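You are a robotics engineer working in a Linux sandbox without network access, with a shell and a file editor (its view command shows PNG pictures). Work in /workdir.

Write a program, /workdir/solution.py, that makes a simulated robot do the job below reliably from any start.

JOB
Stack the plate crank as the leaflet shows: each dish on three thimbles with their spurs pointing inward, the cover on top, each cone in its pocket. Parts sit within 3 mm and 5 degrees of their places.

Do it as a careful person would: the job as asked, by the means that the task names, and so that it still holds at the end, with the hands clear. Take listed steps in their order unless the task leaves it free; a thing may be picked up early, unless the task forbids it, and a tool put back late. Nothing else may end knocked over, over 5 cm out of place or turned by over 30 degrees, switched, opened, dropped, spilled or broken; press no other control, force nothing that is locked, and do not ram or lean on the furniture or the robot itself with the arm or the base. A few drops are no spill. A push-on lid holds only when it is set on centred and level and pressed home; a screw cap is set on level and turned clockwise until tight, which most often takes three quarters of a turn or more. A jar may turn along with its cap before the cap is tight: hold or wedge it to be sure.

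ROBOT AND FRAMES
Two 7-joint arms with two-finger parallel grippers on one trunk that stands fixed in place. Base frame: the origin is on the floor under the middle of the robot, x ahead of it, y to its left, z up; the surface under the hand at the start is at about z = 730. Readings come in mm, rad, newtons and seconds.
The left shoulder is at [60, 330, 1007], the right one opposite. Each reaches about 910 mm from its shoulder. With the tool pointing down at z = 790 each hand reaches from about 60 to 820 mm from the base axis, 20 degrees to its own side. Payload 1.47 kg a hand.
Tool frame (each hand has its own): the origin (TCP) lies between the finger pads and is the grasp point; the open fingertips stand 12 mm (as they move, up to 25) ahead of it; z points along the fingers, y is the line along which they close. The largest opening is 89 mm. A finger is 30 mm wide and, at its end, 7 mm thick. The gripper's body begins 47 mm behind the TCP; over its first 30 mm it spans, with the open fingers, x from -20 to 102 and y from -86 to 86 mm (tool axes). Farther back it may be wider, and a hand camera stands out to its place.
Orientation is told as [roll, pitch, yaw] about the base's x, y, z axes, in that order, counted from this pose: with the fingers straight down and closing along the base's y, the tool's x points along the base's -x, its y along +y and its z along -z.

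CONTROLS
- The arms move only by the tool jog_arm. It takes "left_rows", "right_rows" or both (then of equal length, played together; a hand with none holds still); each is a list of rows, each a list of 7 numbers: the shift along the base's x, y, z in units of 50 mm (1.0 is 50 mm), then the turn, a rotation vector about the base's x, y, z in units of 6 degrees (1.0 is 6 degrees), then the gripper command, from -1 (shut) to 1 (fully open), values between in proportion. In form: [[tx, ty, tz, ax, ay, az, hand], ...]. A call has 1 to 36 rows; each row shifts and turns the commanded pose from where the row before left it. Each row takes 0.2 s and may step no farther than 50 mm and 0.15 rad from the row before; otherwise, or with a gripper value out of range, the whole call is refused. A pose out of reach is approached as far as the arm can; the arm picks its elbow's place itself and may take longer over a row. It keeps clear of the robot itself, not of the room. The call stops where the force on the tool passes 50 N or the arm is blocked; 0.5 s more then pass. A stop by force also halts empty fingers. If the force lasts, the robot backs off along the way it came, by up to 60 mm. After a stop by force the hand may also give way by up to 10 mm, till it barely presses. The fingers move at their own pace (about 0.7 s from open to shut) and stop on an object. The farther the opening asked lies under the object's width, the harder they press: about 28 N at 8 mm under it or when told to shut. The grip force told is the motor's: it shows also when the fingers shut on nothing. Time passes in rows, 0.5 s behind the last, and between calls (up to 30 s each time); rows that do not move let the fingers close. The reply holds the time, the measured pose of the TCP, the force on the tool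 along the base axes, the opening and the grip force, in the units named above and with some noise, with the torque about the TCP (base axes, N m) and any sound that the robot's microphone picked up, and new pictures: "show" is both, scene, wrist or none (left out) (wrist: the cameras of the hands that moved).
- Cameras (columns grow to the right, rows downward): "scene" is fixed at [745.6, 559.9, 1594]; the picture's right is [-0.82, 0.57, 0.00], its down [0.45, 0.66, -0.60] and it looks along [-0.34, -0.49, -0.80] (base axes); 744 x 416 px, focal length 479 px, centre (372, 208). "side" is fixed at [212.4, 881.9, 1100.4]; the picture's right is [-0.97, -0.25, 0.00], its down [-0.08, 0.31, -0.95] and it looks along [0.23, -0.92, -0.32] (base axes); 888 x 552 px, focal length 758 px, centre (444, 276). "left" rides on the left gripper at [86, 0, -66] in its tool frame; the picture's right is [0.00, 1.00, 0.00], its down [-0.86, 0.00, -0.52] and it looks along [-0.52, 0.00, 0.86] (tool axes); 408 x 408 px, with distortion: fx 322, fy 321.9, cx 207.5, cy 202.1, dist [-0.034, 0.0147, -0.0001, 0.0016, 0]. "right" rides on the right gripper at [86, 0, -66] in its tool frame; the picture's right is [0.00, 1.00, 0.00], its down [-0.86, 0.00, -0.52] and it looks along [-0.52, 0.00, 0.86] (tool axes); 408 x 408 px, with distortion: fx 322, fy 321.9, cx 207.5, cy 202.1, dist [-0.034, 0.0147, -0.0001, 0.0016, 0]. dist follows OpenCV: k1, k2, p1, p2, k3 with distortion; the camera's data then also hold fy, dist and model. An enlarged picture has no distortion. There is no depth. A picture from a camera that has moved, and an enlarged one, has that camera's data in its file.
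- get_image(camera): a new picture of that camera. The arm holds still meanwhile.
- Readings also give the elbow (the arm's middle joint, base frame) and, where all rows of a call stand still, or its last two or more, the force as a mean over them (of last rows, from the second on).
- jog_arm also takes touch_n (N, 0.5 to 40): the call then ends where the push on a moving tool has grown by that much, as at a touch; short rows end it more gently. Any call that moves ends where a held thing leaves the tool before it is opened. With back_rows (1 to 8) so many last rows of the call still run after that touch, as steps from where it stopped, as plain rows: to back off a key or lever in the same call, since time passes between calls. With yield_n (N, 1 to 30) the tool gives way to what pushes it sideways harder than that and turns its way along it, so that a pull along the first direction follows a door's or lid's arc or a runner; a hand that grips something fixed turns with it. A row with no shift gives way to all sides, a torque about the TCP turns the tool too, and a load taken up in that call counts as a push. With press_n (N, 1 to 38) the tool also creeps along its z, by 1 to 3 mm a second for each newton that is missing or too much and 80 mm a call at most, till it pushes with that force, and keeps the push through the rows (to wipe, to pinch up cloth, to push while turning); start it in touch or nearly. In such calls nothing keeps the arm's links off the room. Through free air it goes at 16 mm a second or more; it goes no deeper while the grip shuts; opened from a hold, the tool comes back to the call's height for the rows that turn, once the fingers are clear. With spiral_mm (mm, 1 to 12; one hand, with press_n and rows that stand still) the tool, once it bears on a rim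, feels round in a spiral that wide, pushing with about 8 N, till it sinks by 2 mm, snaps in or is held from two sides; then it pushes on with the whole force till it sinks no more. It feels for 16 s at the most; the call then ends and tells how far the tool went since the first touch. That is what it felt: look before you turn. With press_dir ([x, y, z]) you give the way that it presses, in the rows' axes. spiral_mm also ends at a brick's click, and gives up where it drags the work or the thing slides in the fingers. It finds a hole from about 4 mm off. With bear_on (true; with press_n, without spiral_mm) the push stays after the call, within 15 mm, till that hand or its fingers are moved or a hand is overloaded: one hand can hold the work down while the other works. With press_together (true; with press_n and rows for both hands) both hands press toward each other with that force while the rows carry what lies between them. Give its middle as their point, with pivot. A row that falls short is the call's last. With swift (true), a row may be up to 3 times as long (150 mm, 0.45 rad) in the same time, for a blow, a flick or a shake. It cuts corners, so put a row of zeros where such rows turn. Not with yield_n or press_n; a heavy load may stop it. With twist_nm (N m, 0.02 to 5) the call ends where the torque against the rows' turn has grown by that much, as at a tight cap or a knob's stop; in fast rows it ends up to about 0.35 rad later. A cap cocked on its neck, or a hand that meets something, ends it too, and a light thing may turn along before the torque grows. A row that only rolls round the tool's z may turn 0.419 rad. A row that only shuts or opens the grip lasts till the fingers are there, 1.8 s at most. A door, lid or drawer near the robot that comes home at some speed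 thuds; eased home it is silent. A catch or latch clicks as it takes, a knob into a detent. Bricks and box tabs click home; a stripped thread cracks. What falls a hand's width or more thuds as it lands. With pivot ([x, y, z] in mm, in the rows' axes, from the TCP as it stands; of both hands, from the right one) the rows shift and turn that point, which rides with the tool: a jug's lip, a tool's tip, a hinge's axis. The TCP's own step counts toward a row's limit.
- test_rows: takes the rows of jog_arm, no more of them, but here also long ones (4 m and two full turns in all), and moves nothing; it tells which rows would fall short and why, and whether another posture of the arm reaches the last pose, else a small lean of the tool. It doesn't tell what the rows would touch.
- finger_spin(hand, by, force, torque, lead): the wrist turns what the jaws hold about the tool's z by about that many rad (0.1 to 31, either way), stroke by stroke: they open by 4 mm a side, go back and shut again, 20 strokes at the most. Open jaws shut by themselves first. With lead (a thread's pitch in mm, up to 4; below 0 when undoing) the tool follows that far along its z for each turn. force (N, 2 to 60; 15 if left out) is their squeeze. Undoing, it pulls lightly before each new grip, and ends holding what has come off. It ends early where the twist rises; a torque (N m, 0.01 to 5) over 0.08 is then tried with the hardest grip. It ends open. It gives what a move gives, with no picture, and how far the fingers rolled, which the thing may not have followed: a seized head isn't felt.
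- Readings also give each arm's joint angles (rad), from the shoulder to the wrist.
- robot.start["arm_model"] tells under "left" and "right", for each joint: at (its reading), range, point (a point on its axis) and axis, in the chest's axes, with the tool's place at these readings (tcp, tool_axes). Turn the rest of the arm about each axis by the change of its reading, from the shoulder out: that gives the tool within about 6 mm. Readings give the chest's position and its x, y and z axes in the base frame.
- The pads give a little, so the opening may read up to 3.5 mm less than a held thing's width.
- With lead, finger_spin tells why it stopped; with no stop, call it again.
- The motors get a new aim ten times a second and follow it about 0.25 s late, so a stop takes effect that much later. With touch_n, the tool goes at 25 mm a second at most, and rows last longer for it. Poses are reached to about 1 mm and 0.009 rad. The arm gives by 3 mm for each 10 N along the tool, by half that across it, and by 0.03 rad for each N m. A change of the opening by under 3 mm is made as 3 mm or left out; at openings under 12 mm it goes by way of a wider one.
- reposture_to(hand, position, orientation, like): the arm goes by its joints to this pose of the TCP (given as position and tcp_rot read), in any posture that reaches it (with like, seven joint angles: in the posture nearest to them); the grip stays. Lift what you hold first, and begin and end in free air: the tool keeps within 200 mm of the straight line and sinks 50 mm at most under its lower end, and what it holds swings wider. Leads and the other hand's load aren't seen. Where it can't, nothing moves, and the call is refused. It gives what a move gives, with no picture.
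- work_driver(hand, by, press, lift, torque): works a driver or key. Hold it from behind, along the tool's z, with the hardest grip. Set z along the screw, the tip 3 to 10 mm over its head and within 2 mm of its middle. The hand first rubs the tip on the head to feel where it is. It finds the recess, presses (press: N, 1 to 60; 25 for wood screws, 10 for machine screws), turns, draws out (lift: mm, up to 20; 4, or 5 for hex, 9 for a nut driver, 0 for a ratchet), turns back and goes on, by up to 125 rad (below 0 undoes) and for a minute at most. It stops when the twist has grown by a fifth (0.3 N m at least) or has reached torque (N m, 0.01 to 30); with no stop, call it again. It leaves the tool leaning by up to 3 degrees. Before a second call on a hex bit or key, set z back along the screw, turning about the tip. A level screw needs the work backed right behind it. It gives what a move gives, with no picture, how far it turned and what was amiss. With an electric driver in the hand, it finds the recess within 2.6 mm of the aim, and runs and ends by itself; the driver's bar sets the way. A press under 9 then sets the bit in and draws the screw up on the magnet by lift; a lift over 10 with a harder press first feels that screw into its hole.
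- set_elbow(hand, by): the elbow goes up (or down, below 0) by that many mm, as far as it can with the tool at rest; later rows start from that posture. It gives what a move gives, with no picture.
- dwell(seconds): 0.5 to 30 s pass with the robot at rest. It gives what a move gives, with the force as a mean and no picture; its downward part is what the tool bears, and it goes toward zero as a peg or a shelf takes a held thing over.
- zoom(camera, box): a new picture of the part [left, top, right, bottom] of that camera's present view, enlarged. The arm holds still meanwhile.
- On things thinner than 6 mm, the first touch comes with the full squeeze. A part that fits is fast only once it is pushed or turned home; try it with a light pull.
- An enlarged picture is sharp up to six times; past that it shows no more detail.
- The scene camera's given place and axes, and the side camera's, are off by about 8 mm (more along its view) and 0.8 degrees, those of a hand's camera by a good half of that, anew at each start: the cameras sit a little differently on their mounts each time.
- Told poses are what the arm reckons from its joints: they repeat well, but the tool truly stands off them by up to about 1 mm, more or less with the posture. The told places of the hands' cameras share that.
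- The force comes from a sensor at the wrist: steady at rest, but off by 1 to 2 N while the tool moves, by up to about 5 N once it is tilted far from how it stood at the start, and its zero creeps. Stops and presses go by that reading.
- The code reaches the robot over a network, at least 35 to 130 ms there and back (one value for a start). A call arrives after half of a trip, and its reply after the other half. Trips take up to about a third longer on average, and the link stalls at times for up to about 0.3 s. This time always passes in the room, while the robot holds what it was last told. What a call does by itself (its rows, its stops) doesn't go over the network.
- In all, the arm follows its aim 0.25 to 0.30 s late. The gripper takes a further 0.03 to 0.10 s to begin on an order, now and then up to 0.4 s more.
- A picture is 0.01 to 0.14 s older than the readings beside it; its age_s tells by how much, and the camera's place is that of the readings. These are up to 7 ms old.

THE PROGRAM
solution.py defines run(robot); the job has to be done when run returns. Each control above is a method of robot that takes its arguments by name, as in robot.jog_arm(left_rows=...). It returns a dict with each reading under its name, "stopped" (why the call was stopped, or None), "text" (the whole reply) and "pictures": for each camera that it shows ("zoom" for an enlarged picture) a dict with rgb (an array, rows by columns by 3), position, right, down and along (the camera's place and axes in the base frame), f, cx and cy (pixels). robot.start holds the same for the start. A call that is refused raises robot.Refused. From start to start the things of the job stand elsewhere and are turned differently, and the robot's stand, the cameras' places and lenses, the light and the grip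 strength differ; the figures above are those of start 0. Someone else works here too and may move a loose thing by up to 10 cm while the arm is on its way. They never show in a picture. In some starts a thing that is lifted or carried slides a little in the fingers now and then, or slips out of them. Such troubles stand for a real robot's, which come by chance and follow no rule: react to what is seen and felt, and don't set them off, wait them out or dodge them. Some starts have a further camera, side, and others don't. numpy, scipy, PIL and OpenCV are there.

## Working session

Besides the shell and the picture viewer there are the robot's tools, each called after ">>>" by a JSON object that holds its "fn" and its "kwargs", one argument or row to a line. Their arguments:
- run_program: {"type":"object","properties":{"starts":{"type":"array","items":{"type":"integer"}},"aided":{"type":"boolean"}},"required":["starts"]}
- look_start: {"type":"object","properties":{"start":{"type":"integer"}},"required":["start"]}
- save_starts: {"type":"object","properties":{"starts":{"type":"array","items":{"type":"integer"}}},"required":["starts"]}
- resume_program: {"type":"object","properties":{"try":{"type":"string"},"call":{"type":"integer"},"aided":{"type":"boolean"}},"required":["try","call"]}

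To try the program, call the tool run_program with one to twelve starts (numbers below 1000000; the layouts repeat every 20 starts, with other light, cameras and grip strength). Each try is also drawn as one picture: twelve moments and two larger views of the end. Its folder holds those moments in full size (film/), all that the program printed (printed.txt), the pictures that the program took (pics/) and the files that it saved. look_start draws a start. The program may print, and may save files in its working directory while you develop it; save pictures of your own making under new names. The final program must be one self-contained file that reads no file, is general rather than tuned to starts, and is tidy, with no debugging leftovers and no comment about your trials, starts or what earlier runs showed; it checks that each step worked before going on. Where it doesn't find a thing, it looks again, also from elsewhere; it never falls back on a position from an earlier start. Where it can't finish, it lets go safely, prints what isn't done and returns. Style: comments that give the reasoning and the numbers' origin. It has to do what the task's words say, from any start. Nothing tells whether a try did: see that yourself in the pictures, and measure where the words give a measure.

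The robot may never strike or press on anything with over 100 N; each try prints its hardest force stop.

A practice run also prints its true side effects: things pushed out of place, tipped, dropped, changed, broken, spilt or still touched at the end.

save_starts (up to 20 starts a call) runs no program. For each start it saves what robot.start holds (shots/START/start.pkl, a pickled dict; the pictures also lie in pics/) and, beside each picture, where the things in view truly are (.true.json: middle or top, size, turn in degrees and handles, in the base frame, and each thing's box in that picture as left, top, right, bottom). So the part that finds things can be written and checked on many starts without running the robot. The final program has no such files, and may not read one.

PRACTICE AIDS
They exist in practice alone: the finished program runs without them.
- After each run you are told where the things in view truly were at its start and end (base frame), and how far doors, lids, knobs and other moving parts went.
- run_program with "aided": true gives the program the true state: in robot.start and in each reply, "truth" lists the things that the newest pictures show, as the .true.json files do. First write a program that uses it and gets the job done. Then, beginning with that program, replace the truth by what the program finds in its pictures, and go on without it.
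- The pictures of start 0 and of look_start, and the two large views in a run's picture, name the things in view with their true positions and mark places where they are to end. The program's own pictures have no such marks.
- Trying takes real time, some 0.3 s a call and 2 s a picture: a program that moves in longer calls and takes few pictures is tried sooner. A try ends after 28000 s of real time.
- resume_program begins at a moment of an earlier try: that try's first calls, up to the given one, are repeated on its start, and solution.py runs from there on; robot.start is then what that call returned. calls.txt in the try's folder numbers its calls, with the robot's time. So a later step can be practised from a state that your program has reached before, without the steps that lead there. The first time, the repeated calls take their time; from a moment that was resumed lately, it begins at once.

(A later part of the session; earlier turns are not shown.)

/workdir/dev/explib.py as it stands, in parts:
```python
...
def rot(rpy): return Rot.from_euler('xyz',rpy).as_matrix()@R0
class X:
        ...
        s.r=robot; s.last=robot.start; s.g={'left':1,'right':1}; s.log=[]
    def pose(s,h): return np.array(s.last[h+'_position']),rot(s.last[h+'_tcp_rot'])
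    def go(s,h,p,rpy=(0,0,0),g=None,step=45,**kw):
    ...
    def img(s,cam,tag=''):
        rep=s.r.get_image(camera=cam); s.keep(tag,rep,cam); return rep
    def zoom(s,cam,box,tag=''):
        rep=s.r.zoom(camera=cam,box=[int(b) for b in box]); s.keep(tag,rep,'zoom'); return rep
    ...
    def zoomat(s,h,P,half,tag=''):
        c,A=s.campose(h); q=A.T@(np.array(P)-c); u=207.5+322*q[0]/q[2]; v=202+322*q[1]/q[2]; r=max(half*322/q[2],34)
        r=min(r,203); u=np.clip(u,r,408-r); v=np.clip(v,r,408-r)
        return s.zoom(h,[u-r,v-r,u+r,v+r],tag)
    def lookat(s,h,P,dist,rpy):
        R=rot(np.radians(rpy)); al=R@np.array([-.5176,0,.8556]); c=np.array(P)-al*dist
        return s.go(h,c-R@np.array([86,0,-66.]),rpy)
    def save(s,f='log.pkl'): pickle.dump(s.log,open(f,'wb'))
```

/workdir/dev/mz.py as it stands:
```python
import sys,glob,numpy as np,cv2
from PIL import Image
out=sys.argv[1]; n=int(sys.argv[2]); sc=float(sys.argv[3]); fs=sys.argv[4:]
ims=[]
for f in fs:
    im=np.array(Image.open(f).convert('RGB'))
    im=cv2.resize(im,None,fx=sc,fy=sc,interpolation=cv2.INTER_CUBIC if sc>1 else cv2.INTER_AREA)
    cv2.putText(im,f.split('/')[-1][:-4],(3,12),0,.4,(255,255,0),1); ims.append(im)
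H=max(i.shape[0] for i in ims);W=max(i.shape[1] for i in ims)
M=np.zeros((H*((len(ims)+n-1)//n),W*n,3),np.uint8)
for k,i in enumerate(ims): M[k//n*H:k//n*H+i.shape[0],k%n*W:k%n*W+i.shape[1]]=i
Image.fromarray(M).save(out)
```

View /workdir/pics/a.png

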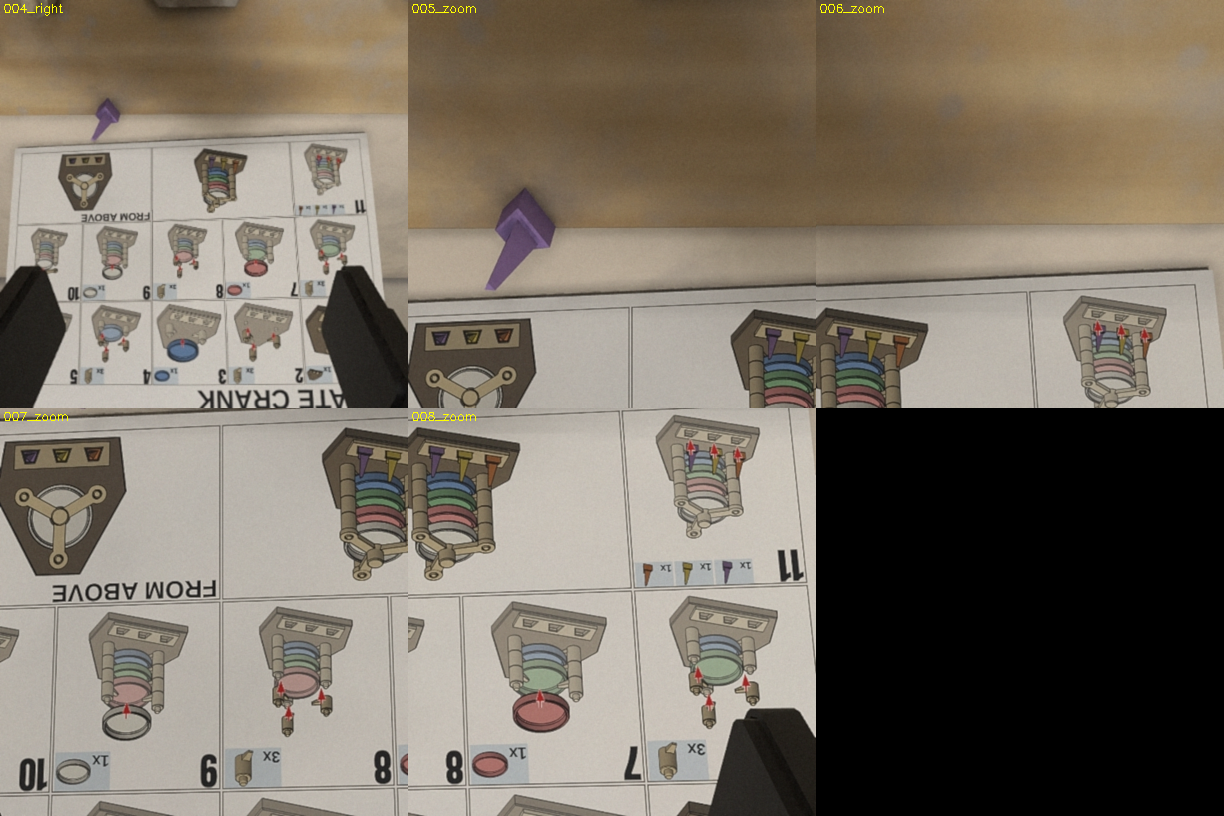

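```bash
cd /workdir; cat dev/explib.py > solution.py; cat >> solution.py <<'E'
def run(robot):
    x=X(robot)
    x.go('left',[366,400,1089])
    x.go('right',[560,-30,1000],(0,-20,0))
    for b in ([50,145,120,215],[185,145,255,215],[292,140,368,216],[85,300,155,370],[150,300,220,370],[228,295,298,365]):
        x.zoom('right',b,'leaf')
    B=[467,-35,757]
    # straight down views
    x.lookat('right',B,260,(0,31.17,0))
    x.img('right','base'); x.zoomat('right',B,110,'base'); x.zoomat('right',[400,-35,760],65,'rack')
    T=[541,-159,761]
    x.lookat('right',T,230,(0,31.17,0)); x.zoomat('right',T,30,'th')
    x.lookat('right',T,200,(0,0,0)); x.zoomat('right',T,30,'th')
    C=[670,-150,760]
    x.lookat('right',C,230,(0,0,0)); x.img('right','cone')
    x.go('right',[400,-250,1000])
    x.lookat('left',[515,155,750],230,(0,31.17,0)); x.zoomat('left',[515,155,750],55,'dish')
    x.lookat('left',[515,155,750],200,(0,0,0)); x.zoomat('left',[515,155,750],55,'dish')
    x.lookat('left',[660,270,750],250,(0,0,0)); x.img('left','cover')
    x.save()
E
```

```text
(no output)
```

>>> {"fn": "run_program", "kwargs": {
  "starts": [0],
  "aided": true
}}

```text
start 0: the program ran to its end; ended at 21 s after 25 calls; force stops 0; side effects: none; picture: runs/004_start0/film.png
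truly, at the start (base frame, mm): crank base middle [467.0, -35.0, 754.0], turned -90.0 degrees; kiln thimble middle [376.0, -196.0, 761.0], turned 95.0 degrees; kiln thimble middle [453.0, -201.0, 761.0], turned 132.0 degrees; kiln thimble middle [541.0, -159.0, 761.0], turned 118.0 degrees; glazed dish middle [379.0, 321.0, 750.0], turned -54.0 degrees; kiln thimble middle [352.0, -288.0, 761.0], turned 169.0 degrees; kiln thimble middle [592.0, -228.0, 761.0], turned -114.0 degrees; kiln thimble middle [469.0, -285.0, 761.0], turned 169.0 degrees; glazed dish middle [515.0, 155.0, 750.0], turned -90.0 degrees; kiln thimble middle [589.0, -347.0, 761.0], turned 171.0 degrees; kiln thimble middle [674.0, -373.0, 761.0], turned -115.0 degrees; kiln thimble middle [654.0, -290.0, 761.0], turned 19.0 degrees; glazed dish middle [390.0, 155.0, 750.0], turned -90.0 degrees; kiln thimble middle [467.0, -356.0, 761.0], turned 71.0 degrees; kiln thimble middle [452.0, -415.0, 761.0], turned 115.0 degrees; kiln thimble middle [403.0, -295.0, 761.0], turned 171.0 degrees
truly, at the end (base frame, mm): crank base middle [467.0, -35.0, 754.0], turned -90.0 degrees; kiln thimble middle [376.0, -196.0, 761.0], turned 95.0 degrees; kiln thimble middle [453.0, -201.0, 761.0], turned 132.0 degrees; kiln thimble middle [541.0, -159.0, 761.0], turned 118.0 degrees; glazed dish middle [379.0, 321.0, 750.0], turned -54.0 degrees; kiln thimble middle [352.0, -288.0, 761.0], turned 169.0 degrees; kiln thimble middle [592.0, -228.0, 761.0], turned -114.0 degrees; kiln thimble middle [469.0, -285.0, 761.0], turned 169.0 degrees; glazed dish middle [515.0, 155.0, 750.0], turned -90.0 degrees; kiln thimble middle [589.0, -347.0, 761.0], turned 171.0 degrees; kiln thimble middle [674.0, -373.0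, 761.0], turned -115.0 degrees; kiln thimble middle [654.0, -290.0, 761.0], turned 19.0 degrees; glazed dish middle [390.0, 155.0, 750.0], turned -90.0 degrees; kiln thimble middle [467.0, -356.0, 761.0], turned 71.0 degrees; kiln thimble middle [452.0, -415.0, 761.0], turned 115.0 degrees; kiln thimble middle [403.0, -295.0, 761.0], turned 171.0 degrees
left go [ 366  400 1089] (0, 0, 0) err [-0.1 -0.2 -0.3] [-0.23  0.    0.  ] None 1.2 F [-0.1, -0.1, 0.4] 88.8 0.0
right go [ 560  -30 1000] (0, -20, 0) err [ 0.1 -0.4  0.7] [-0.22  0.12  0.04] None 2.9 F [0.1, 0.1, 0.4] 88.8 0.0
right go [506.4 -35.  916. ] (0, 31.17, 0) err [-0.1 -0.6 -0.4] [ 0.25 -0.06 -0.38] None 5.9 F [-0.2, -0.1, -0.3] 88.8 0.1
right go [ 580.4 -159.   890. ] (0, 31.17, 0) err [-0.7  0.8  0.2] [ 0.34 -0.06  0.08] None 7.7 F [-0.4, 0.6, -0.1] 88.8 0.0
right go [ 523.5 -159.   866.1] (0, 0, 0) err [ 0.3 -0.8 -0.2] [-0.52  0.   -0.23] None 9.3 F [-0.1, 0.2, -0.3] 88.8 0.1
right go [ 637.  -150.   890.8] (0, 0, 0) err [0.3 0.  0.3] [-0.11 -0.11 -0.17] None 10.7 F [0.4, 0.0, -0.1] 88.8 0.0
right go [ 400 -250 1000] (0, 0, 0) err [-0.1 -0.1 -0.3] [ 0.23 -0.11 -0.11] None 13.0 F [0.1, 0.2, -0.1] 88.8 0.1
left go [554.4 155.  879. ] (0, 31.17, 0) err [-0.2  0.1  0.3] [ 0.2  -0.17 -0.  ] None 16.4 F [0.0, -1.2, -1.3] 88.8 0.1
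left go [497.5 155.  855.1] (0, 0, 0) err [ 0.  -0.9 -0.2] [-0.29  0.23  0.12] None 18.8 F [0.0, 0.0, 0.0] 88.8 0.1
left go [616.6 270.  897.9] (0, 0, 0) err [-0.1  0.3  0.1] [ 0.23 -0.12 -0.34] None 21.2 F [0.2, 0.0, 0.2] 88.8 0.2
```

```bash
cd /workdir; ls runs/004_start0/pics/*.png; python3 dev/mz.py pics/a.png 3 1 runs/004_start0/pics/00[3-8]*.png; python3 -c "
from PIL import Image; Image.open('pics/a.png').rotate(180).save('pics/a.png')";  python3 dev/mz.py pics/b.png 3 1.2 runs/004_start0/pics/0[12]*.png
```

```text
runs/004_start0/pics/000_left.png
runs/004_start0/pics/000_right.png
runs/004_start0/pics/000_scene.png
runs/004_start0/pics/000_side.png
runs/004_start0/pics/003_zoom.png
runs/004_start0/pics/004_zoom.png
runs/004_start0/pics/005_zoom.png
runs/004_start0/pics/006_zoom.png
runs/004_start0/pics/007_zoom.png
runs/004_start0/pics/008_zoom.png
runs/004_start0/pics/011_right.png
runs/004_start0/pics/012_zoom.png
runs/004_start0/pics/013_zoom.png
runs/004_start0/pics/015_zoom.png
runs/004_start0/pics/017_zoom.png
runs/004_start0/pics/019_right.png
runs/004_start0/pics/023_zoom.png
runs/004_start0/pics/026_zoom.png
runs/004_start0/pics/028_left.png
```

View /workdir/pics/a.png

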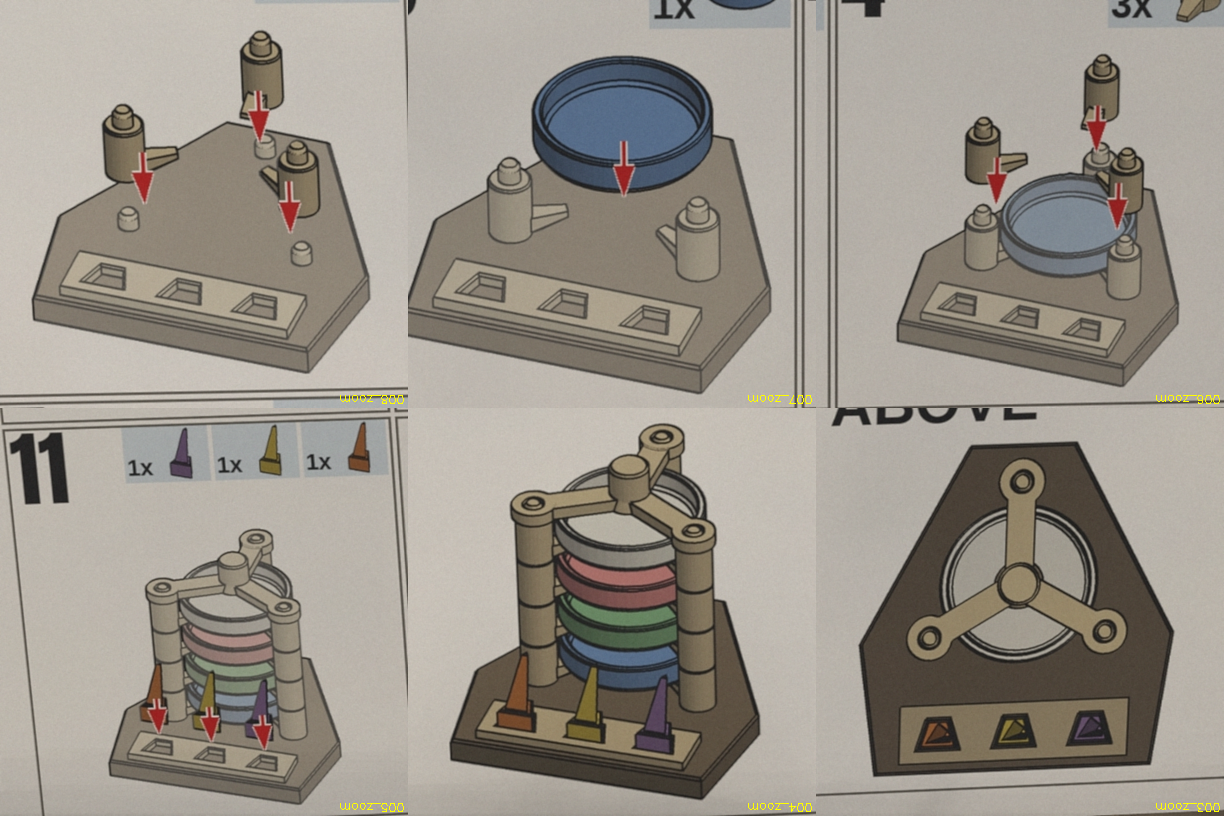

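View /workdir/pics/b.png

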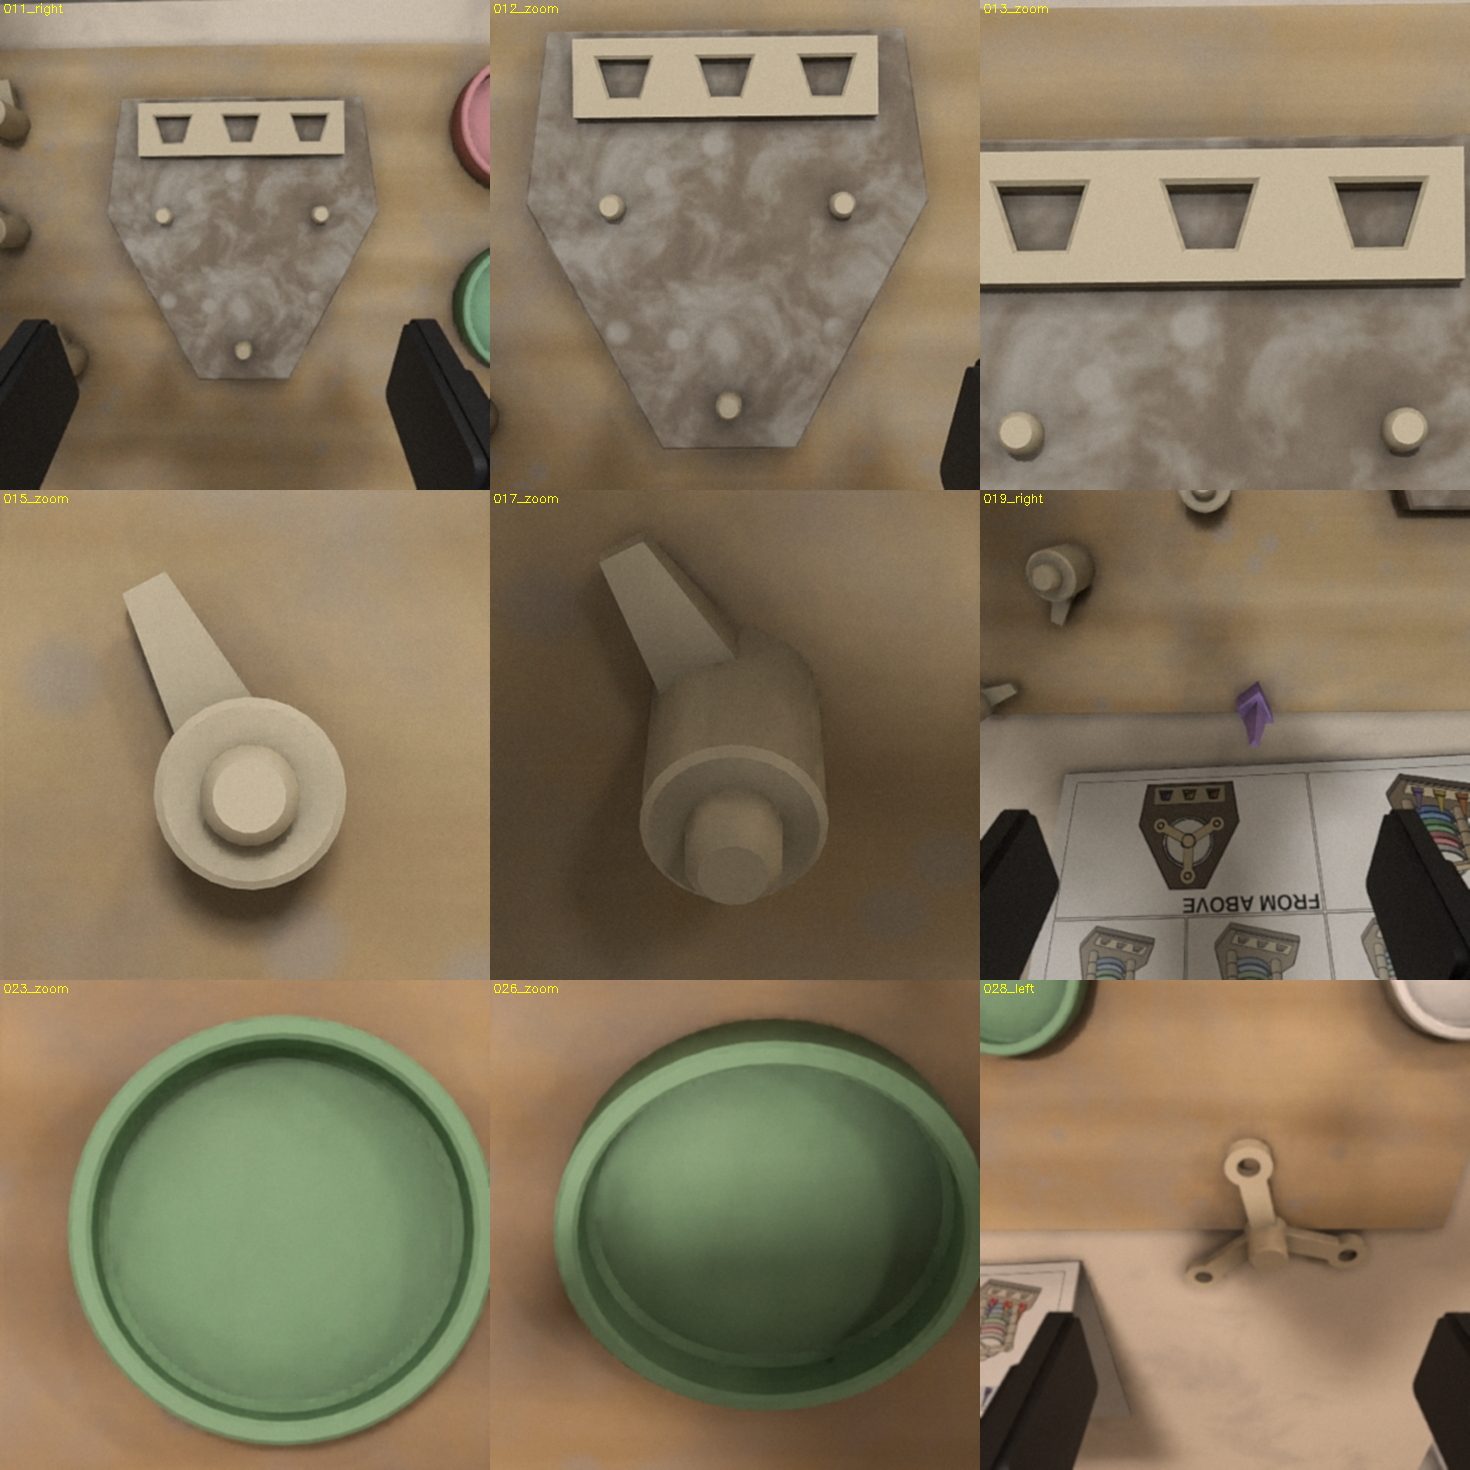

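```bash
cd /workdir; cat dev/explib.py | sed 's/^        print(h,.go.*/        if s.last["stopped"] or np.abs(p1-p).max()>2: print(h,p,p1,s.last["stopped"])/' > dev/explibq.py; cat dev/explibq.py > solution.py; cat >> solution.py <<'E'
def run(robot):
    x=X(robot)
    B=np.array([t['centre'] for t in robot.start['truth'] if t['name']=='crank base'][0])
    x.go('left',[380,420,1020],(0,0,0))
    x.go('right',[B[0]+40,-30,1000],(0,-20,0))
    x.zoom('right',[30,90,330,390],'leaf')
    def top(h,cx,cy,pitch):
        R=rot(np.radians([0,pitch,0])); x.go(h,np.array([cx,cy,1070])-R@np.array([86,0,-66.]),(0,pitch,0)); x.img(h,'survey')
    for cx,cy,p in ((350,-20,28),(470,-20,12),(470,-220,12),(350,-220,28),(350,-420,28),(470,-420,12)): top('right',cx,cy,p)
    for cx,cy,p in ((350,330,28),(470,330,12),(470,130,12),(350,130,28)): top('left',cx,cy,p)
    x.save()
E
```

```text
(no output)
```

>>> {"fn": "run_program", "kwargs": {
  "starts": [0,1,2,3,4,5,6,7,8,9],
  "aided": true
}}

```text
start 0: the program ran to its end; ended at 24 s after 23 calls; force stops 0; side effects: none; picture: runs/005_start0/film.png
truly, at the start (base frame, mm): crank base middle [467.0, -35.0, 754.0], turned -90.0 degrees; kiln thimble middle [376.0, -196.0, 761.0], turned 95.0 degrees; kiln thimble middle [453.0, -201.0, 761.0], turned 132.0 degrees; kiln thimble middle [541.0, -159.0, 761.0], turned 118.0 degrees; glazed dish middle [379.0, 321.0, 750.0], turned -54.0 degrees; kiln thimble middle [352.0, -288.0, 761.0], turned 169.0 degrees; kiln thimble middle [592.0, -228.0, 761.0], turned -114.0 degrees; kiln thimble middle [469.0, -285.0, 761.0], turned 169.0 degrees; glazed dish middle [515.0, 155.0, 750.0], turned -90.0 degrees; kiln thimble middle [589.0, -347.0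, 761.0], turned 171.0 degrees; kiln thimble middle [674.0, -373.0, 761.0], turned -115.0 degrees; kiln thimble middle [654.0, -290.0, 761.0], turned 19.0 degrees; glazed dish middle [390.0, 155.0, 750.0], turned -90.0 degrees; kiln thimble middle [467.0, -356.0, 761.0], turned 71.0 degrees; kiln thimble middle [452.0, -415.0, 761.0], turned 115.0 degrees; kiln thimble middle [403.0, -295.0, 761.0], turned 171.0 degrees
truly, at the end (base frame, mm): crank base middle [467.0, -35.0, 754.0], turned -90.0 degrees; kiln thimble middle [376.0, -196.0, 761.0], turned 95.0 degrees; kiln thimble middle [453.0, -201.0, 761.0], turned 132.0 degrees; kiln thimble middle [541.0, -159.0, 761.0], turned 118.0 degrees; glazed dish middle [379.0, 321.0, 750.0], turned -54.0 degrees; kiln thimble middle [352.0, -288.0, 761.0], turned 169.0 degrees; kiln thimble middle [592.0, -228.0, 761.0], turned -114.0 degrees; kiln thimble middle [469.0, -285.0, 761.0], turned 169.0 degrees; glazed dish middle [515.0, 155.0, 750.0], turned -90.0 degrees; kiln thimble middle [589.0, -347.0, 761.0], turned 171.0 degrees; kiln thimble middle [674.0, -373.0, 761.0], turned -115.0 degrees; kiln thimble middle [654.0, -290.0, 761.0], turned 19.0 degrees; glazed dish middle [390.0, 155.0, 750.0], turned -90.0 degrees; kiln thimble middle [467.0, -356.0, 761.0], turned 71.0 degrees; kiln thimble middle [452.0, -415.0, 761.0], turned 115.0 degrees; kiln thimble middle [403.0, -295.0, 761.0], turned 171.0 degrees

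start 1: the program ran to its end; ended at 19 s after 23 calls; force stops 0; side effects: none; picture: runs/005_start1/film.png
truly, at the start (base frame, mm): crank base middle [375.0, 40.0, 754.0], turned 93.0 degrees; kiln thimble middle [245.0, -158.0, 761.0], turned 16.0 degrees; kiln thimble middle [383.0, -91.0, 761.0], turned -19.0 degrees; kiln thimble middle [266.0, -88.0, 761.0], turned 95.0 degrees; glazed dish middle [267.0, 408.0, 750.0], turned 108.0 degrees; kiln thimble middle [297.0, -219.0, 761.0], turned 39.0 degrees; kiln thimble middle [355.0, -224.0, 761.0], turned 143.0 degrees; kiln thimble middle [458.0, -222.0, 761.0], turned 43.0 degrees; glazed dish middle [415.0, 205.0, 750.0], turned -90.0 degrees; kiln thimble middle [277.0, -293.0, 761.0], turned 117.0 degrees; kiln thimble middle [366.0, -317.0, 761.0], turned 118.0 degrees; kiln thimble middle [475.0, -372.0, 761.0], turned 77.0 degrees; glazed dish middle [290.0, 205.0, 750.0], turned -90.0 degrees; kiln thimble middle [567.0, -304.0, 761.0], turned 158.0 degrees; kiln thimble middle [280.0, -383.0, 761.0], turned 134.0 degrees; kiln thimble middle [557.0, -389.0, 761.0], turned 78.0 degrees
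truly, at the end (base frame, mm): crank base middle [375.0, 40.0, 754.0], turned 93.0 degrees; kiln thimble middle [245.0, -158.0, 761.0], turned 16.0 degrees; kiln thimble middle [383.0, -91.0, 761.0], turned -19.0 degrees; kiln thimble middle [266.0, -88.0, 761.0], turned 95.0 degrees; glazed dish middle [267.0, 408.0, 750.0], turned 108.0 degrees; kiln thimble middle [297.0, -219.0, 761.0], turned 39.0 degrees; kiln thimble middle [355.0, -224.0, 761.0], turned 143.0 degrees; kiln thimble middle [458.0, -222.0, 761.0], turned 43.0 degrees; glazed dish middle [415.0, 205.0, 750.0], turned -90.0 degrees; kiln thimble middle [277.0, -293.0, 761.0], turned 117.0 degrees; kiln thimble middle [366.0, -317.0, 761.0], turned 118.0 degrees; kiln thimble middle [475.0, -372.0, 761.0], turned 77.0 degrees; glazed dish middle [290.0, 205.0, 750.0], turned -90.0 degrees; kiln thimble middle [567.0, -304.0, 761.0], turned 158.0 degrees; kiln thimble middle [280.0, -383.0, 761.0], turned 134.0 degrees; kiln thimble middle [557.0, -389.0, 761.0], turned 78.0 degrees

start 2: the program ran to its end; ended at 20 s after 23 calls; force stops 0; side effects: none; picture: runs/005_start2/film.png
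truly, at the start (base frame, mm): crank base middle [417.0, -185.0, 754.0], turned -90.0 degrees; kiln thimble middle [319.0, -329.0, 761.0], turned 140.0 degrees; kiln thimble middle [430.0, -365.0, 761.0], turned 27.0 degrees; kiln thimble middle [498.0, -370.0, 761.0], turned 96.0 degrees; glazed dish middle [285.0, 110.0, 750.0], turned 180.0 degrees; kiln thimble middle [327.0, -419.0, 761.0], turned 106.0 degrees; kiln thimble middle [405.0, -424.0, 761.0], turned 143.0 degrees; kiln thimble middle [478.0, -423.0, 761.0], turned 130.0 degrees; glazed dish middle [465.0, 5.0, 750.0], turned -90.0 degrees; kiln thimble middle [625.0, -480.0, 761.0], turned -79.0 degrees; kiln thimble middle [323.0, -556.0, 761.0], turned 140.0 degrees; kiln thimble middle [463.0, -492.0, 761.0], turned -158.0 degrees; glazed dish middle [340.0, 5.0, 750.0], turned -90.0 degrees; kiln thimble middle [588.0, -575.0, 761.0], turned -109.0 degrees; kiln thimble middle [330.0, -471.0, 761.0], turned 49.0 degrees; kiln thimble middle [452.0, -576.0, 761.0], turned 177.0 degrees
truly, at the end (base frame, mm): crank base middle [417.0, -185.0, 754.0], turned -90.0 degrees; kiln thimble middle [319.0, -329.0, 761.0], turned 140.0 degrees; kiln thimble middle [430.0, -365.0, 761.0], turned 27.0 degrees; kiln thimble middle [498.0, -370.0, 761.0], turned 96.0 degrees; glazed dish middle [285.0, 110.0, 750.0], turned 180.0 degrees; kiln thimble middle [327.0, -419.0, 761.0], turned 106.0 degrees; kiln thimble middle [405.0, -424.0, 761.0], turned 143.0 degrees; kiln thimble middle [478.0, -423.0, 761.0], turned 130.0 degrees; glazed dish middle [465.0, 5.0, 750.0], turned -90.0 degrees; kiln thimble middle [625.0, -480.0, 761.0], turned -79.0 degrees; kiln thimble middle [323.0, -556.0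, 761.0], turned 140.0 degrees; kiln thimble middle [463.0, -492.0, 761.0], turned -158.0 degrees; glazed dish middle [340.0, 5.0, 750.0], turned -90.0 degrees; kiln thimble middle [588.0, -575.0, 761.0], turned -109.0 degrees; kiln thimble middle [330.0, -471.0, 761.0], turned 49.0 degrees; kiln thimble middle [452.0, -576.0, 761.0], turned 177.0 degrees

start 3: the program ran to its end; ended at 22 s after 23 calls; force stops 0; side effects: none; picture: runs/005_start3/film.png
truly, at the start (base frame, mm): crank base middle [454.0, -104.0, 754.0], turned -7.0 degrees; kiln thimble middle [355.0, -343.0, 761.0], turned 145.0 degrees; kiln thimble middle [374.0, -284.0, 761.0], turned 82.0 degrees; kiln thimble middle [597.0, -171.0, 761.0], turned -117.0 degrees; glazed dish middle [382.0, 233.0, 750.0], turned 90.0 degrees; kiln thimble middle [406.0, -359.0, 761.0], turned -7.0 degrees; kiln thimble middle [476.0, -363.0, 761.0], turned 12.0 degrees; kiln thimble middle [535.0, -302.0, 761.0], turned 143.0 degrees; glazed dish middle [524.0, 59.0, 750.0], turned -91.0 degrees; kiln thimble middle [374.0, -436.0, 761.0], turned 116.0 degrees; kiln thimble middle [506.0, -439.0, 761.0], turned 172.0 degrees; kiln thimble middle [627.0, -540.0, 761.0], turned 152.0 degrees; glazed dish middle [399.0, 62.0, 750.0], turned -91.0 degrees; kiln thimble middle [556.0, -435.0, 761.0], turned 161.0 degrees; kiln thimble middle [662.0, -460.0, 761.0], turned -104.0 degrees; kiln thimble middle [340.0, -515.0, 761.0], turned 163.0 degrees
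truly, at the end (base frame, mm): crank base middle [454.0, -104.0, 754.0], turned -7.0 degrees; kiln thimble middle [355.0, -343.0, 761.0], turned 145.0 degrees; kiln thimble middle [374.0, -284.0, 761.0], turned 82.0 degrees; kiln thimble middle [597.0, -171.0, 761.0], turned -117.0 degrees; glazed dish middle [382.0, 233.0, 750.0], turned 90.0 degrees; kiln thimble middle [406.0, -359.0, 761.0], turned -7.0 degrees; kiln thimble middle [476.0, -363.0, 761.0], turned 12.0 degrees; kiln thimble middle [535.0, -302.0, 761.0], turned 143.0 degrees; glazed dish middle [524.0, 59.0, 750.0], turned -91.0 degrees; kiln thimble middle [374.0, -436.0, 761.0], turned 116.0 degrees; kiln thimble middle [506.0, -439.0, 761.0], turned 172.0 degrees; kiln thimble middle [627.0, -540.0, 761.0], turned 152.0 degrees; glazed dish middle [399.0, 62.0, 750.0], turned -91.0 degrees; kiln thimble middle [556.0, -435.0, 761.0], turned 161.0 degrees; kiln thimble middle [662.0, -460.0, 761.0], turned -104.0 degrees; kiln thimble middle [340.0, -515.0, 761.0], turned 163.0 degrees

start 4: the program ran to its end; ended at 22 s after 23 calls; force stops 0; side effects: none; picture: runs/005_start4/film.png
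truly, at the start (base frame, mm): crank base middle [495.0, -95.0, 754.0], turned 21.0 degrees; kiln thimble middle [426.0, -246.0, 761.0], turned 95.0 degrees; kiln thimble middle [637.0, -69.0, 761.0], turned -178.0 degrees; kiln thimble middle [585.0, -320.0, 761.0], turned -168.0 degrees; glazed dish middle [431.0, 301.0, 750.0], turned 8.0 degrees; kiln thimble middle [647.0, -296.0, 761.0], turned -119.0 degrees; kiln thimble middle [501.0, -282.0, 761.0], turned 173.0 degrees; kiln thimble middle [483.0, -339.0, 761.0], turned 157.0 degrees; glazed dish middle [565.0, 105.0, 750.0], turned -90.0 degrees; kiln thimble middle [411.0, -376.0, 761.0], turned 151.0 degrees; kiln thimble middle [507.0, -405.0, 761.0], turned 103.0 degrees; kiln thimble middle [558.0, -412.0, 761.0], turned -169.0 degrees; glazed dish middle [440.0, 105.0, 750.0], turned -90.0 degrees; kiln thimble middle [411.0, -472.0, 761.0], turned -132.0 degrees; kiln thimble middle [652.0, -350.0, 761.0], turned -140.0 degrees; kiln thimble middle [602.0, -437.0, 761.0], turned -168.0 degrees
truly, at the end (base frame, mm): crank base middle [495.0, -95.0, 754.0], turned 21.0 degrees; kiln thimble middle [426.0, -246.0, 761.0], turned 95.0 degrees; kiln thimble middle [637.0, -69.0, 761.0], turned -178.0 degrees; kiln thimble middle [585.0, -320.0, 761.0], turned -168.0 degrees; glazed dish middle [431.0, 301.0, 750.0], turned 8.0 degrees; kiln thimble middle [647.0, -296.0, 761.0], turned -119.0 degrees; kiln thimble middle [501.0, -282.0, 761.0], turned 173.0 degrees; kiln thimble middle [483.0, -339.0, 761.0], turned 157.0 degrees; glazed dish middle [565.0, 105.0, 750.0], turned -90.0 degrees; kiln thimble middle [411.0, -376.0, 761.0], turned 151.0 degrees; kiln thimble middle [507.0,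 -405.0, 761.0], turned 103.0 degrees; kiln thimble middle [558.0, -412.0, 761.0], turned -169.0 degrees; glazed dish middle [440.0, 105.0, 750.0], turned -90.0 degrees; kiln thimble middle [411.0, -472.0, 761.0], turned -132.0 degrees; kiln thimble middle [652.0, -350.0, 761.0], turned -140.0 degrees; kiln thimble middle [602.0, -437.0, 761.0], turned -168.0 degrees
right [ 394.94836984 -220.          971.35090447] [ 394.9 -222.2  971.5] None

start 5: the program ran to its end; ended at 22 s after 23 calls; force stops 0; side effects: none; picture: runs/005_start5/film.png
truly, at the start (base frame, mm): crank base middle [366.0, -85.0, 754.0], turned -90.0 degrees; kiln thimble middle [415.0, -220.0, 761.0], turned 8.0 degrees; kiln thimble middle [353.0, -251.0, 761.0], turned 132.0 degrees; kiln thimble middle [486.0, -217.0, 761.0], turned -135.0 degrees; glazed dish middle [257.0, 261.0, 750.0], turned -89.0 degrees; kiln thimble middle [292.0, -297.0, 761.0], turned 115.0 degrees; kiln thimble middle [375.0, -316.0, 761.0], turned 90.0 degrees; kiln thimble middle [438.0, -308.0, 761.0], turned 63.0 degrees; glazed dish middle [415.0, 105.0, 750.0], turned -90.0 degrees; kiln thimble middle [277.0, -393.0, 761.0], turned 117.0 degrees; kiln thimble middle [463.0, -443.0, 761.0], turned 130.0 degrees; kiln thimble middle [549.0, -381.0, 761.0], turned -22.0 degrees; glazed dish middle [301.0, 98.0, 750.0], turned -173.0 degrees; kiln thimble middle [239.0, -479.0, 761.0], turned -122.0 degrees; kiln thimble middle [353.0, -440.0, 761.0], turned -52.0 degrees; kiln thimble middle [439.0, -376.0, 761.0], turned 165.0 degrees
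truly, at the end (base frame, mm): crank base middle [366.0, -85.0, 754.0], turned -90.0 degrees; kiln thimble middle [415.0, -220.0, 761.0], turned 8.0 degrees; kiln thimble middle [353.0, -251.0, 761.0], turned 132.0 degrees; kiln thimble middle [486.0, -217.0, 761.0], turned -135.0 degrees; glazed dish middle [257.0, 261.0, 750.0], turned -89.0 degrees; kiln thimble middle [292.0, -297.0, 761.0], turned 115.0 degrees; kiln thimble middle [375.0, -316.0, 761.0], turned 90.0 degrees; kiln thimble middle [438.0, -308.0, 761.0], turned 63.0 degrees; glazed dish middle [415.0, 105.0, 750.0], turned -90.0 degrees; kiln thimble middle [277.0, -393.0, 761.0], turned 117.0 degrees; kiln thimble middle [463.0, -443.0, 761.0], turned 130.0 degrees; kiln thimble middle [549.0, -381.0, 761.0], turned -22.0 degrees; glazed dish middle [301.0, 98.0, 750.0], turned -173.0 degrees; kiln thimble middle [239.0, -479.0, 761.0], turned -122.0 degrees; kiln thimble middle [353.0, -440.0, 761.0], turned -52.0 degrees; kiln thimble middle [439.0, -376.0, 761.0], turned 165.0 degrees

start 6: the program ran to its end; ended at 23 s after 23 calls; force stops 0; side effects: none; picture: runs/005_start6/film.png
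truly, at the start (base frame, mm): crank base middle [417.0, -85.0, 754.0], turned -90.0 degrees; kiln thimble middle [322.0, -270.0, 761.0], turned -113.0 degrees; kiln thimble middle [410.0, -226.0, 761.0], turned -128.0 degrees; kiln thimble middle [481.0, -220.0, 761.0], turned 55.0 degrees; glazed dish middle [327.0, 261.0, 750.0], turned 134.0 degrees; kiln thimble middle [421.0, -328.0, 761.0], turned -107.0 degrees; kiln thimble middle [544.0, -178.0, 761.0], turned -154.0 degrees; kiln thimble middle [495.0, -301.0, 761.0], turned 134.0 degrees; glazed dish middle [590.0, 43.0, 750.0], turned 23.0 degrees; kiln thimble middle [288.0, -433.0, 761.0], turned 153.0 degrees; kiln thimble middle [400.0, -408.0, 761.0], turned 79.0 degrees; kiln thimble middle [308.0, -364.0, 761.0], turned 46.0 degrees; glazed dish middle [340.0, 105.0, 750.0], turned -90.0 degrees; kiln thimble middle [323.0, -491.0, 761.0], turned -164.0 degrees; kiln thimble middle [402.0, -465.0, 761.0], turned 115.0 degrees; kiln thimble middle [548.0, -460.0, 761.0], turned 58.0 degrees
truly, at the end (base frame, mm): crank base middle [417.0, -85.0, 754.0], turned -90.0 degrees; kiln thimble middle [322.0, -270.0, 761.0], turned -113.0 degrees; kiln thimble middle [410.0, -226.0, 761.0], turned -128.0 degrees; kiln thimble middle [481.0, -220.0, 761.0], turned 55.0 degrees; glazed dish middle [327.0, 261.0, 750.0], turned 134.0 degrees; kiln thimble middle [421.0, -328.0, 761.0], turned -107.0 degrees; kiln thimble middle [544.0, -178.0, 761.0], turned -154.0 degrees; kiln thimble middle [495.0, -301.0, 761.0], turned 134.0 degrees; glazed dish middle [590.0, 43.0, 750.0], turned 23.0 degrees; kiln thimble middle [288.0, -433.0, 761.0], turned 153.0 degrees; kiln thimble middle [400.0,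 -408.0, 761.0], turned 79.0 degrees; kiln thimble middle [308.0, -364.0, 761.0], turned 46.0 degrees; glazed dish middle [340.0, 105.0, 750.0], turned -90.0 degrees; kiln thimble middle [323.0, -491.0, 761.0], turned -164.0 degrees; kiln thimble middle [402.0, -465.0, 761.0], turned 115.0 degrees; kiln thimble middle [548.0, -460.0, 761.0], turned 58.0 degrees
right [ 540.39852207 -420.          987.56185294] [ 538.2 -420.7  988. ] None

start 7: the program ran to its end; ended at 22 s after 23 calls; force stops 0; side effects: none; picture: runs/005_start7/film.png
truly, at the start (base frame, mm): crank base middle [542.0, -58.0, 754.0], turned -176.0 degrees; kiln thimble middle [403.0, -33.0, 761.0], turned 156.0 degrees; kiln thimble middle [359.0, -205.0, 761.0], turned 56.0 degrees; kiln thimble middle [426.0, -235.0, 761.0], turned 15.0 degrees; glazed dish middle [390.0, 235.0, 750.0], turned -90.0 degrees; kiln thimble middle [354.0, -97.0, 761.0], turned 4.0 degrees; kiln thimble middle [515.0, -243.0, 761.0], turned 91.0 degrees; kiln thimble middle [401.0, -143.0, 761.0], turned 173.0 degrees; glazed dish middle [515.0, 105.0, 750.0], turned -90.0 degrees; kiln thimble middle [381.0, -377.0, 761.0], turned 162.0 degrees; kiln thimble middle [491.0, -492.0, 761.0], turned 162.0 degrees; kiln thimble middle [654.0, -387.0, 761.0], turned 95.0 degrees; glazed dish middle [390.0, 105.0, 750.0], turned -90.0 degrees; kiln thimble middle [404.0, -481.0, 761.0], turned 178.0 degrees; kiln thimble middle [514.0, -346.0, 761.0], turned 18.0 degrees; kiln thimble middle [559.0, -433.0, 761.0], turned -160.0 degrees
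truly, at the end (base frame, mm): crank base middle [542.0, -58.0, 754.0], turned -176.0 degrees; kiln thimble middle [403.0, -33.0, 761.0], turned 156.0 degrees; kiln thimble middle [359.0, -205.0, 761.0], turned 56.0 degrees; kiln thimble middle [426.0, -235.0, 761.0], turned 15.0 degrees; glazed dish middle [390.0, 235.0, 750.0], turned -90.0 degrees; kiln thimble middle [354.0, -97.0, 761.0], turned 4.0 degrees; kiln thimble middle [515.0, -243.0, 761.0], turned 91.0 degrees; kiln thimble middle [401.0, -143.0, 761.0], turned 173.0 degrees; glazed dish middle [515.0, 105.0, 750.0], turned -90.0 degrees; kiln thimble middle [381.0, -377.0, 761.0], turned 162.0 degrees; kiln thimble middle [491.0, -492.0, 761.0], turned 162.0 degrees; kiln thimble middle [654.0, -387.0, 761.0], turned 95.0 degrees; glazed dish middle [390.0, 105.0, 750.0], turned -90.0 degrees; kiln thimble middle [404.0, -481.0, 761.0], turned 178.0 degrees; kiln thimble middle [514.0, -346.0, 761.0], turned 18.0 degrees; kiln thimble middle [559.0, -433.0, 761.0], turned -160.0 degrees

start 8: the program ran to its end; ended at 19 s after 23 calls; force stops 0; side effects: none; picture: runs/005_start8/film.png
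truly, at the start (base frame, mm): crank base middle [496.0, -13.0, 754.0], turned 92.0 degrees; kiln thimble middle [426.0, -196.0, 761.0], turned 95.0 degrees; kiln thimble middle [501.0, -169.0, 761.0], turned -69.0 degrees; kiln thimble middle [598.0, -173.0, 761.0], turned 144.0 degrees; glazed dish middle [427.0, 309.0, 750.0], turned -82.0 degrees; kiln thimble middle [426.0, -269.0, 761.0], turned 106.0 degrees; kiln thimble middle [505.0, -274.0, 761.0], turned 143.0 degrees; kiln thimble middle [644.0, -72.0, 761.0], turned 179.0 degrees; glazed dish middle [679.0, 144.0, 750.0], turned -5.0 degrees; kiln thimble middle [385.0, -348.0, 761.0], turned 35.0 degrees; kiln thimble middle [486.0, -336.0, 761.0], turned 167.0 degrees; kiln thimble middle [697.0, -444.0, 761.0], turned 123.0 degrees; glazed dish middle [440.0, 155.0, 750.0], turned -90.0 degrees; kiln thimble middle [623.0, -359.0, 761.0], turned -6.0 degrees; kiln thimble middle [720.0, -292.0, 761.0], turned -70.0 degrees; kiln thimble middle [523.0, -442.0, 761.0], turned 128.0 degrees
truly, at the end (base frame, mm): crank base middle [496.0, -13.0, 754.0], turned 92.0 degrees; kiln thimble middle [426.0, -196.0, 761.0], turned 95.0 degrees; kiln thimble middle [501.0, -169.0, 761.0], turned -69.0 degrees; kiln thimble middle [598.0, -173.0, 761.0], turned 144.0 degrees; glazed dish middle [427.0, 309.0, 750.0], turned -82.0 degrees; kiln thimble middle [426.0, -269.0, 761.0], turned 106.0 degrees; kiln thimble middle [505.0, -274.0, 761.0], turned 143.0 degrees; kiln thimble middle [644.0, -72.0, 761.0], turned 179.0 degrees; glazed dish middle [679.0, 144.0, 750.0], turned -5.0 degrees; kiln thimble middle [385.0, -348.0, 761.0], turned 35.0 degrees; kiln thimble middle [486.0, -336.0, 761.0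], turned 167.0 degrees; kiln thimble middle [697.0, -444.0, 761.0], turned 123.0 degrees; glazed dish middle [440.0, 155.0, 750.0], turned -90.0 degrees; kiln thimble middle [623.0, -359.0, 761.0], turned -6.0 degrees; kiln thimble middle [720.0, -292.0, 761.0], turned -70.0 degrees; kiln thimble middle [523.0, -442.0, 761.0], turned 128.0 degrees

start 9: the program ran to its end; ended at 24 s after 23 calls; force stops 0; side effects: none; picture: runs/005_start9/film.png
truly, at the start (base frame, mm): crank base middle [456.0, -170.0, 754.0], turned -80.0 degrees; kiln thimble middle [314.0, -321.0, 761.0], turned 178.0 degrees; kiln thimble middle [403.0, -310.0, 761.0], turned 133.0 degrees; kiln thimble middle [476.0, -307.0, 761.0], turned 120.0 degrees; glazed dish middle [328.0, 273.0, 750.0], turned 99.0 degrees; kiln thimble middle [326.0, -379.0, 761.0], turned 107.0 degrees; kiln thimble middle [405.0, -383.0, 761.0], turned 144.0 degrees; kiln thimble middle [478.0, -381.0, 761.0], turned 131.0 degrees; glazed dish middle [564.0, 1.0, 750.0], turned -172.0 degrees; kiln thimble middle [328.0, -452.0, 761.0], turned 118.0 degrees; kiln thimble middle [398.0, -446.0, 761.0], turned 128.0 degrees; kiln thimble middle [593.0, -503.0, 761.0], turned -70.0 degrees; glazed dish middle [349.0, 13.0, 750.0], turned -74.0 degrees; kiln thimble middle [329.0, -526.0, 761.0], turned 129.0 degrees; kiln thimble middle [432.0, -533.0, 761.0], turned 96.0 degrees; kiln thimble middle [534.0, -535.0, 761.0], turned -62.0 degrees
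truly, at the end (base frame, mm): crank base middle [456.0, -170.0, 754.0], turned -80.0 degrees; kiln thimble middle [314.0, -321.0, 761.0], turned 178.0 degrees; kiln thimble middle [403.0, -310.0, 761.0], turned 133.0 degrees; kiln thimble middle [476.0, -307.0, 761.0], turned 120.0 degrees; glazed dish middle [328.0, 273.0, 750.0], turned 99.0 degrees; kiln thimble middle [326.0, -379.0, 761.0], turned 107.0 degrees; kiln thimble middle [405.0, -383.0, 761.0], turned 144.0 degrees; kiln thimble middle [478.0, -381.0, 761.0], turned 131.0 degrees; glazed dish middle [564.0, 1.0, 750.0], turned -172.0 degrees; kiln thimble middle [328.0, -452.0, 761.0], turned 118.0 degrees; kiln thimble middle [398.0, -446.0, 761.0], turned 128.0 degrees; kiln thimble middle [593.0, -503.0, 761.0], turned -70.0 degrees; glazed dish middle [349.0, 13.0, 750.0], turned -74.0 degrees; kiln thimble middle [329.0, -526.0, 761.0], turned 129.0 degrees; kiln thimble middle [432.0, -533.0, 761.0], turned 96.0 degrees; kiln thimble middle [534.0, -535.0, 761.0], turned -62.0 degrees
```

```bash
ls /workdir/runs
```

```text
002_start0
003_start0
004_start0
005_start0
005_start1
005_start2
005_start3
005_start4
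005_start5
005_start6
005_start7
005_start8
005_start9
```

```bash
cd /workdir; cat > dev/ortho.py <<'E'
import pickle,sys,numpy as np,cv2,glob
from PIL import Image
def proj(pic,P):
    q=(P-pic['position'])@np.array([pic['right'],pic['down'],pic['along']]).T
    x=q[...,0]/q[...,2]; y=q[...,1]/q[...,2]
    if 'dist' in pic:
        k1,k2,p1,p2,k3=pic['dist']; r=x*x+y*y; f=1+k1*r+k2*r*r
        x,y=x*f+2*p1*x*y+p2*(r+2*x*x),y*f+p1*(r+2*y*y)+2*p2*x*y
    return np.stack([pic['f']*x+pic['cx'],pic.get('fy',pic['f'])*y+pic['cy']],-1),q
def ortho(pics,z=750):
    X,Y=np.meshgrid(np.arange(800,180,-1.),np.arange(520,-680,-1.),indexing='ij')
    P=np.stack([X,Y,0*X+z],-1); best=np.full(X.shape,1e9); out=np.zeros(X.shape+(3,),np.uint8)
    for p in pics:
        uv,q=proj(p,P); im=cv2.remap(p['rgb'],uv.astype(np.float32),None,cv2.INTER_LINEAR)
        ok=(uv>2).all(-1)&(uv<405).all(-1)&~((uv[...,1]>258)&(abs(uv[...,0]-204)>110))
        d=np.where(ok,np.linalg.norm(q,axis=-1),1e10); m=d<best; out[m]=im[m]; best[m]=d[m]
    return out
if __name__=='__main__':
    ims=[];lf=[]
    for d in sys.argv[2:]:
        L=pickle.load(open(d+'/log.pkl','rb'))
        o=ortho([p for t,p,r in L if t=='survey']); cv2.putText(o,d,(5,25),0,1,(255,255,0),2); ims.append(cv2.resize(o,None,fx=.66,fy=.66,interpolation=cv2.INTER_AREA))
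        lf+=[p['rgb'][::-1,::-1] for t,p,r in L if t=='leaf']
    if len(ims)%2: ims.append(0*ims[0])
    Image.fromarray(np.vstack([np.hstack(ims[i:i+2]) for i in range(0,len(ims),2)])).save(sys.argv[1])
    if len(lf)==10: Image.fromarray(np.vstack([np.hstack(lf[i:i+5]) for i in (0,5)])).save('pics/leaf.png')
E
python3 dev/ortho.py pics/a.png runs/005_start?
```

```text
(no output)
```

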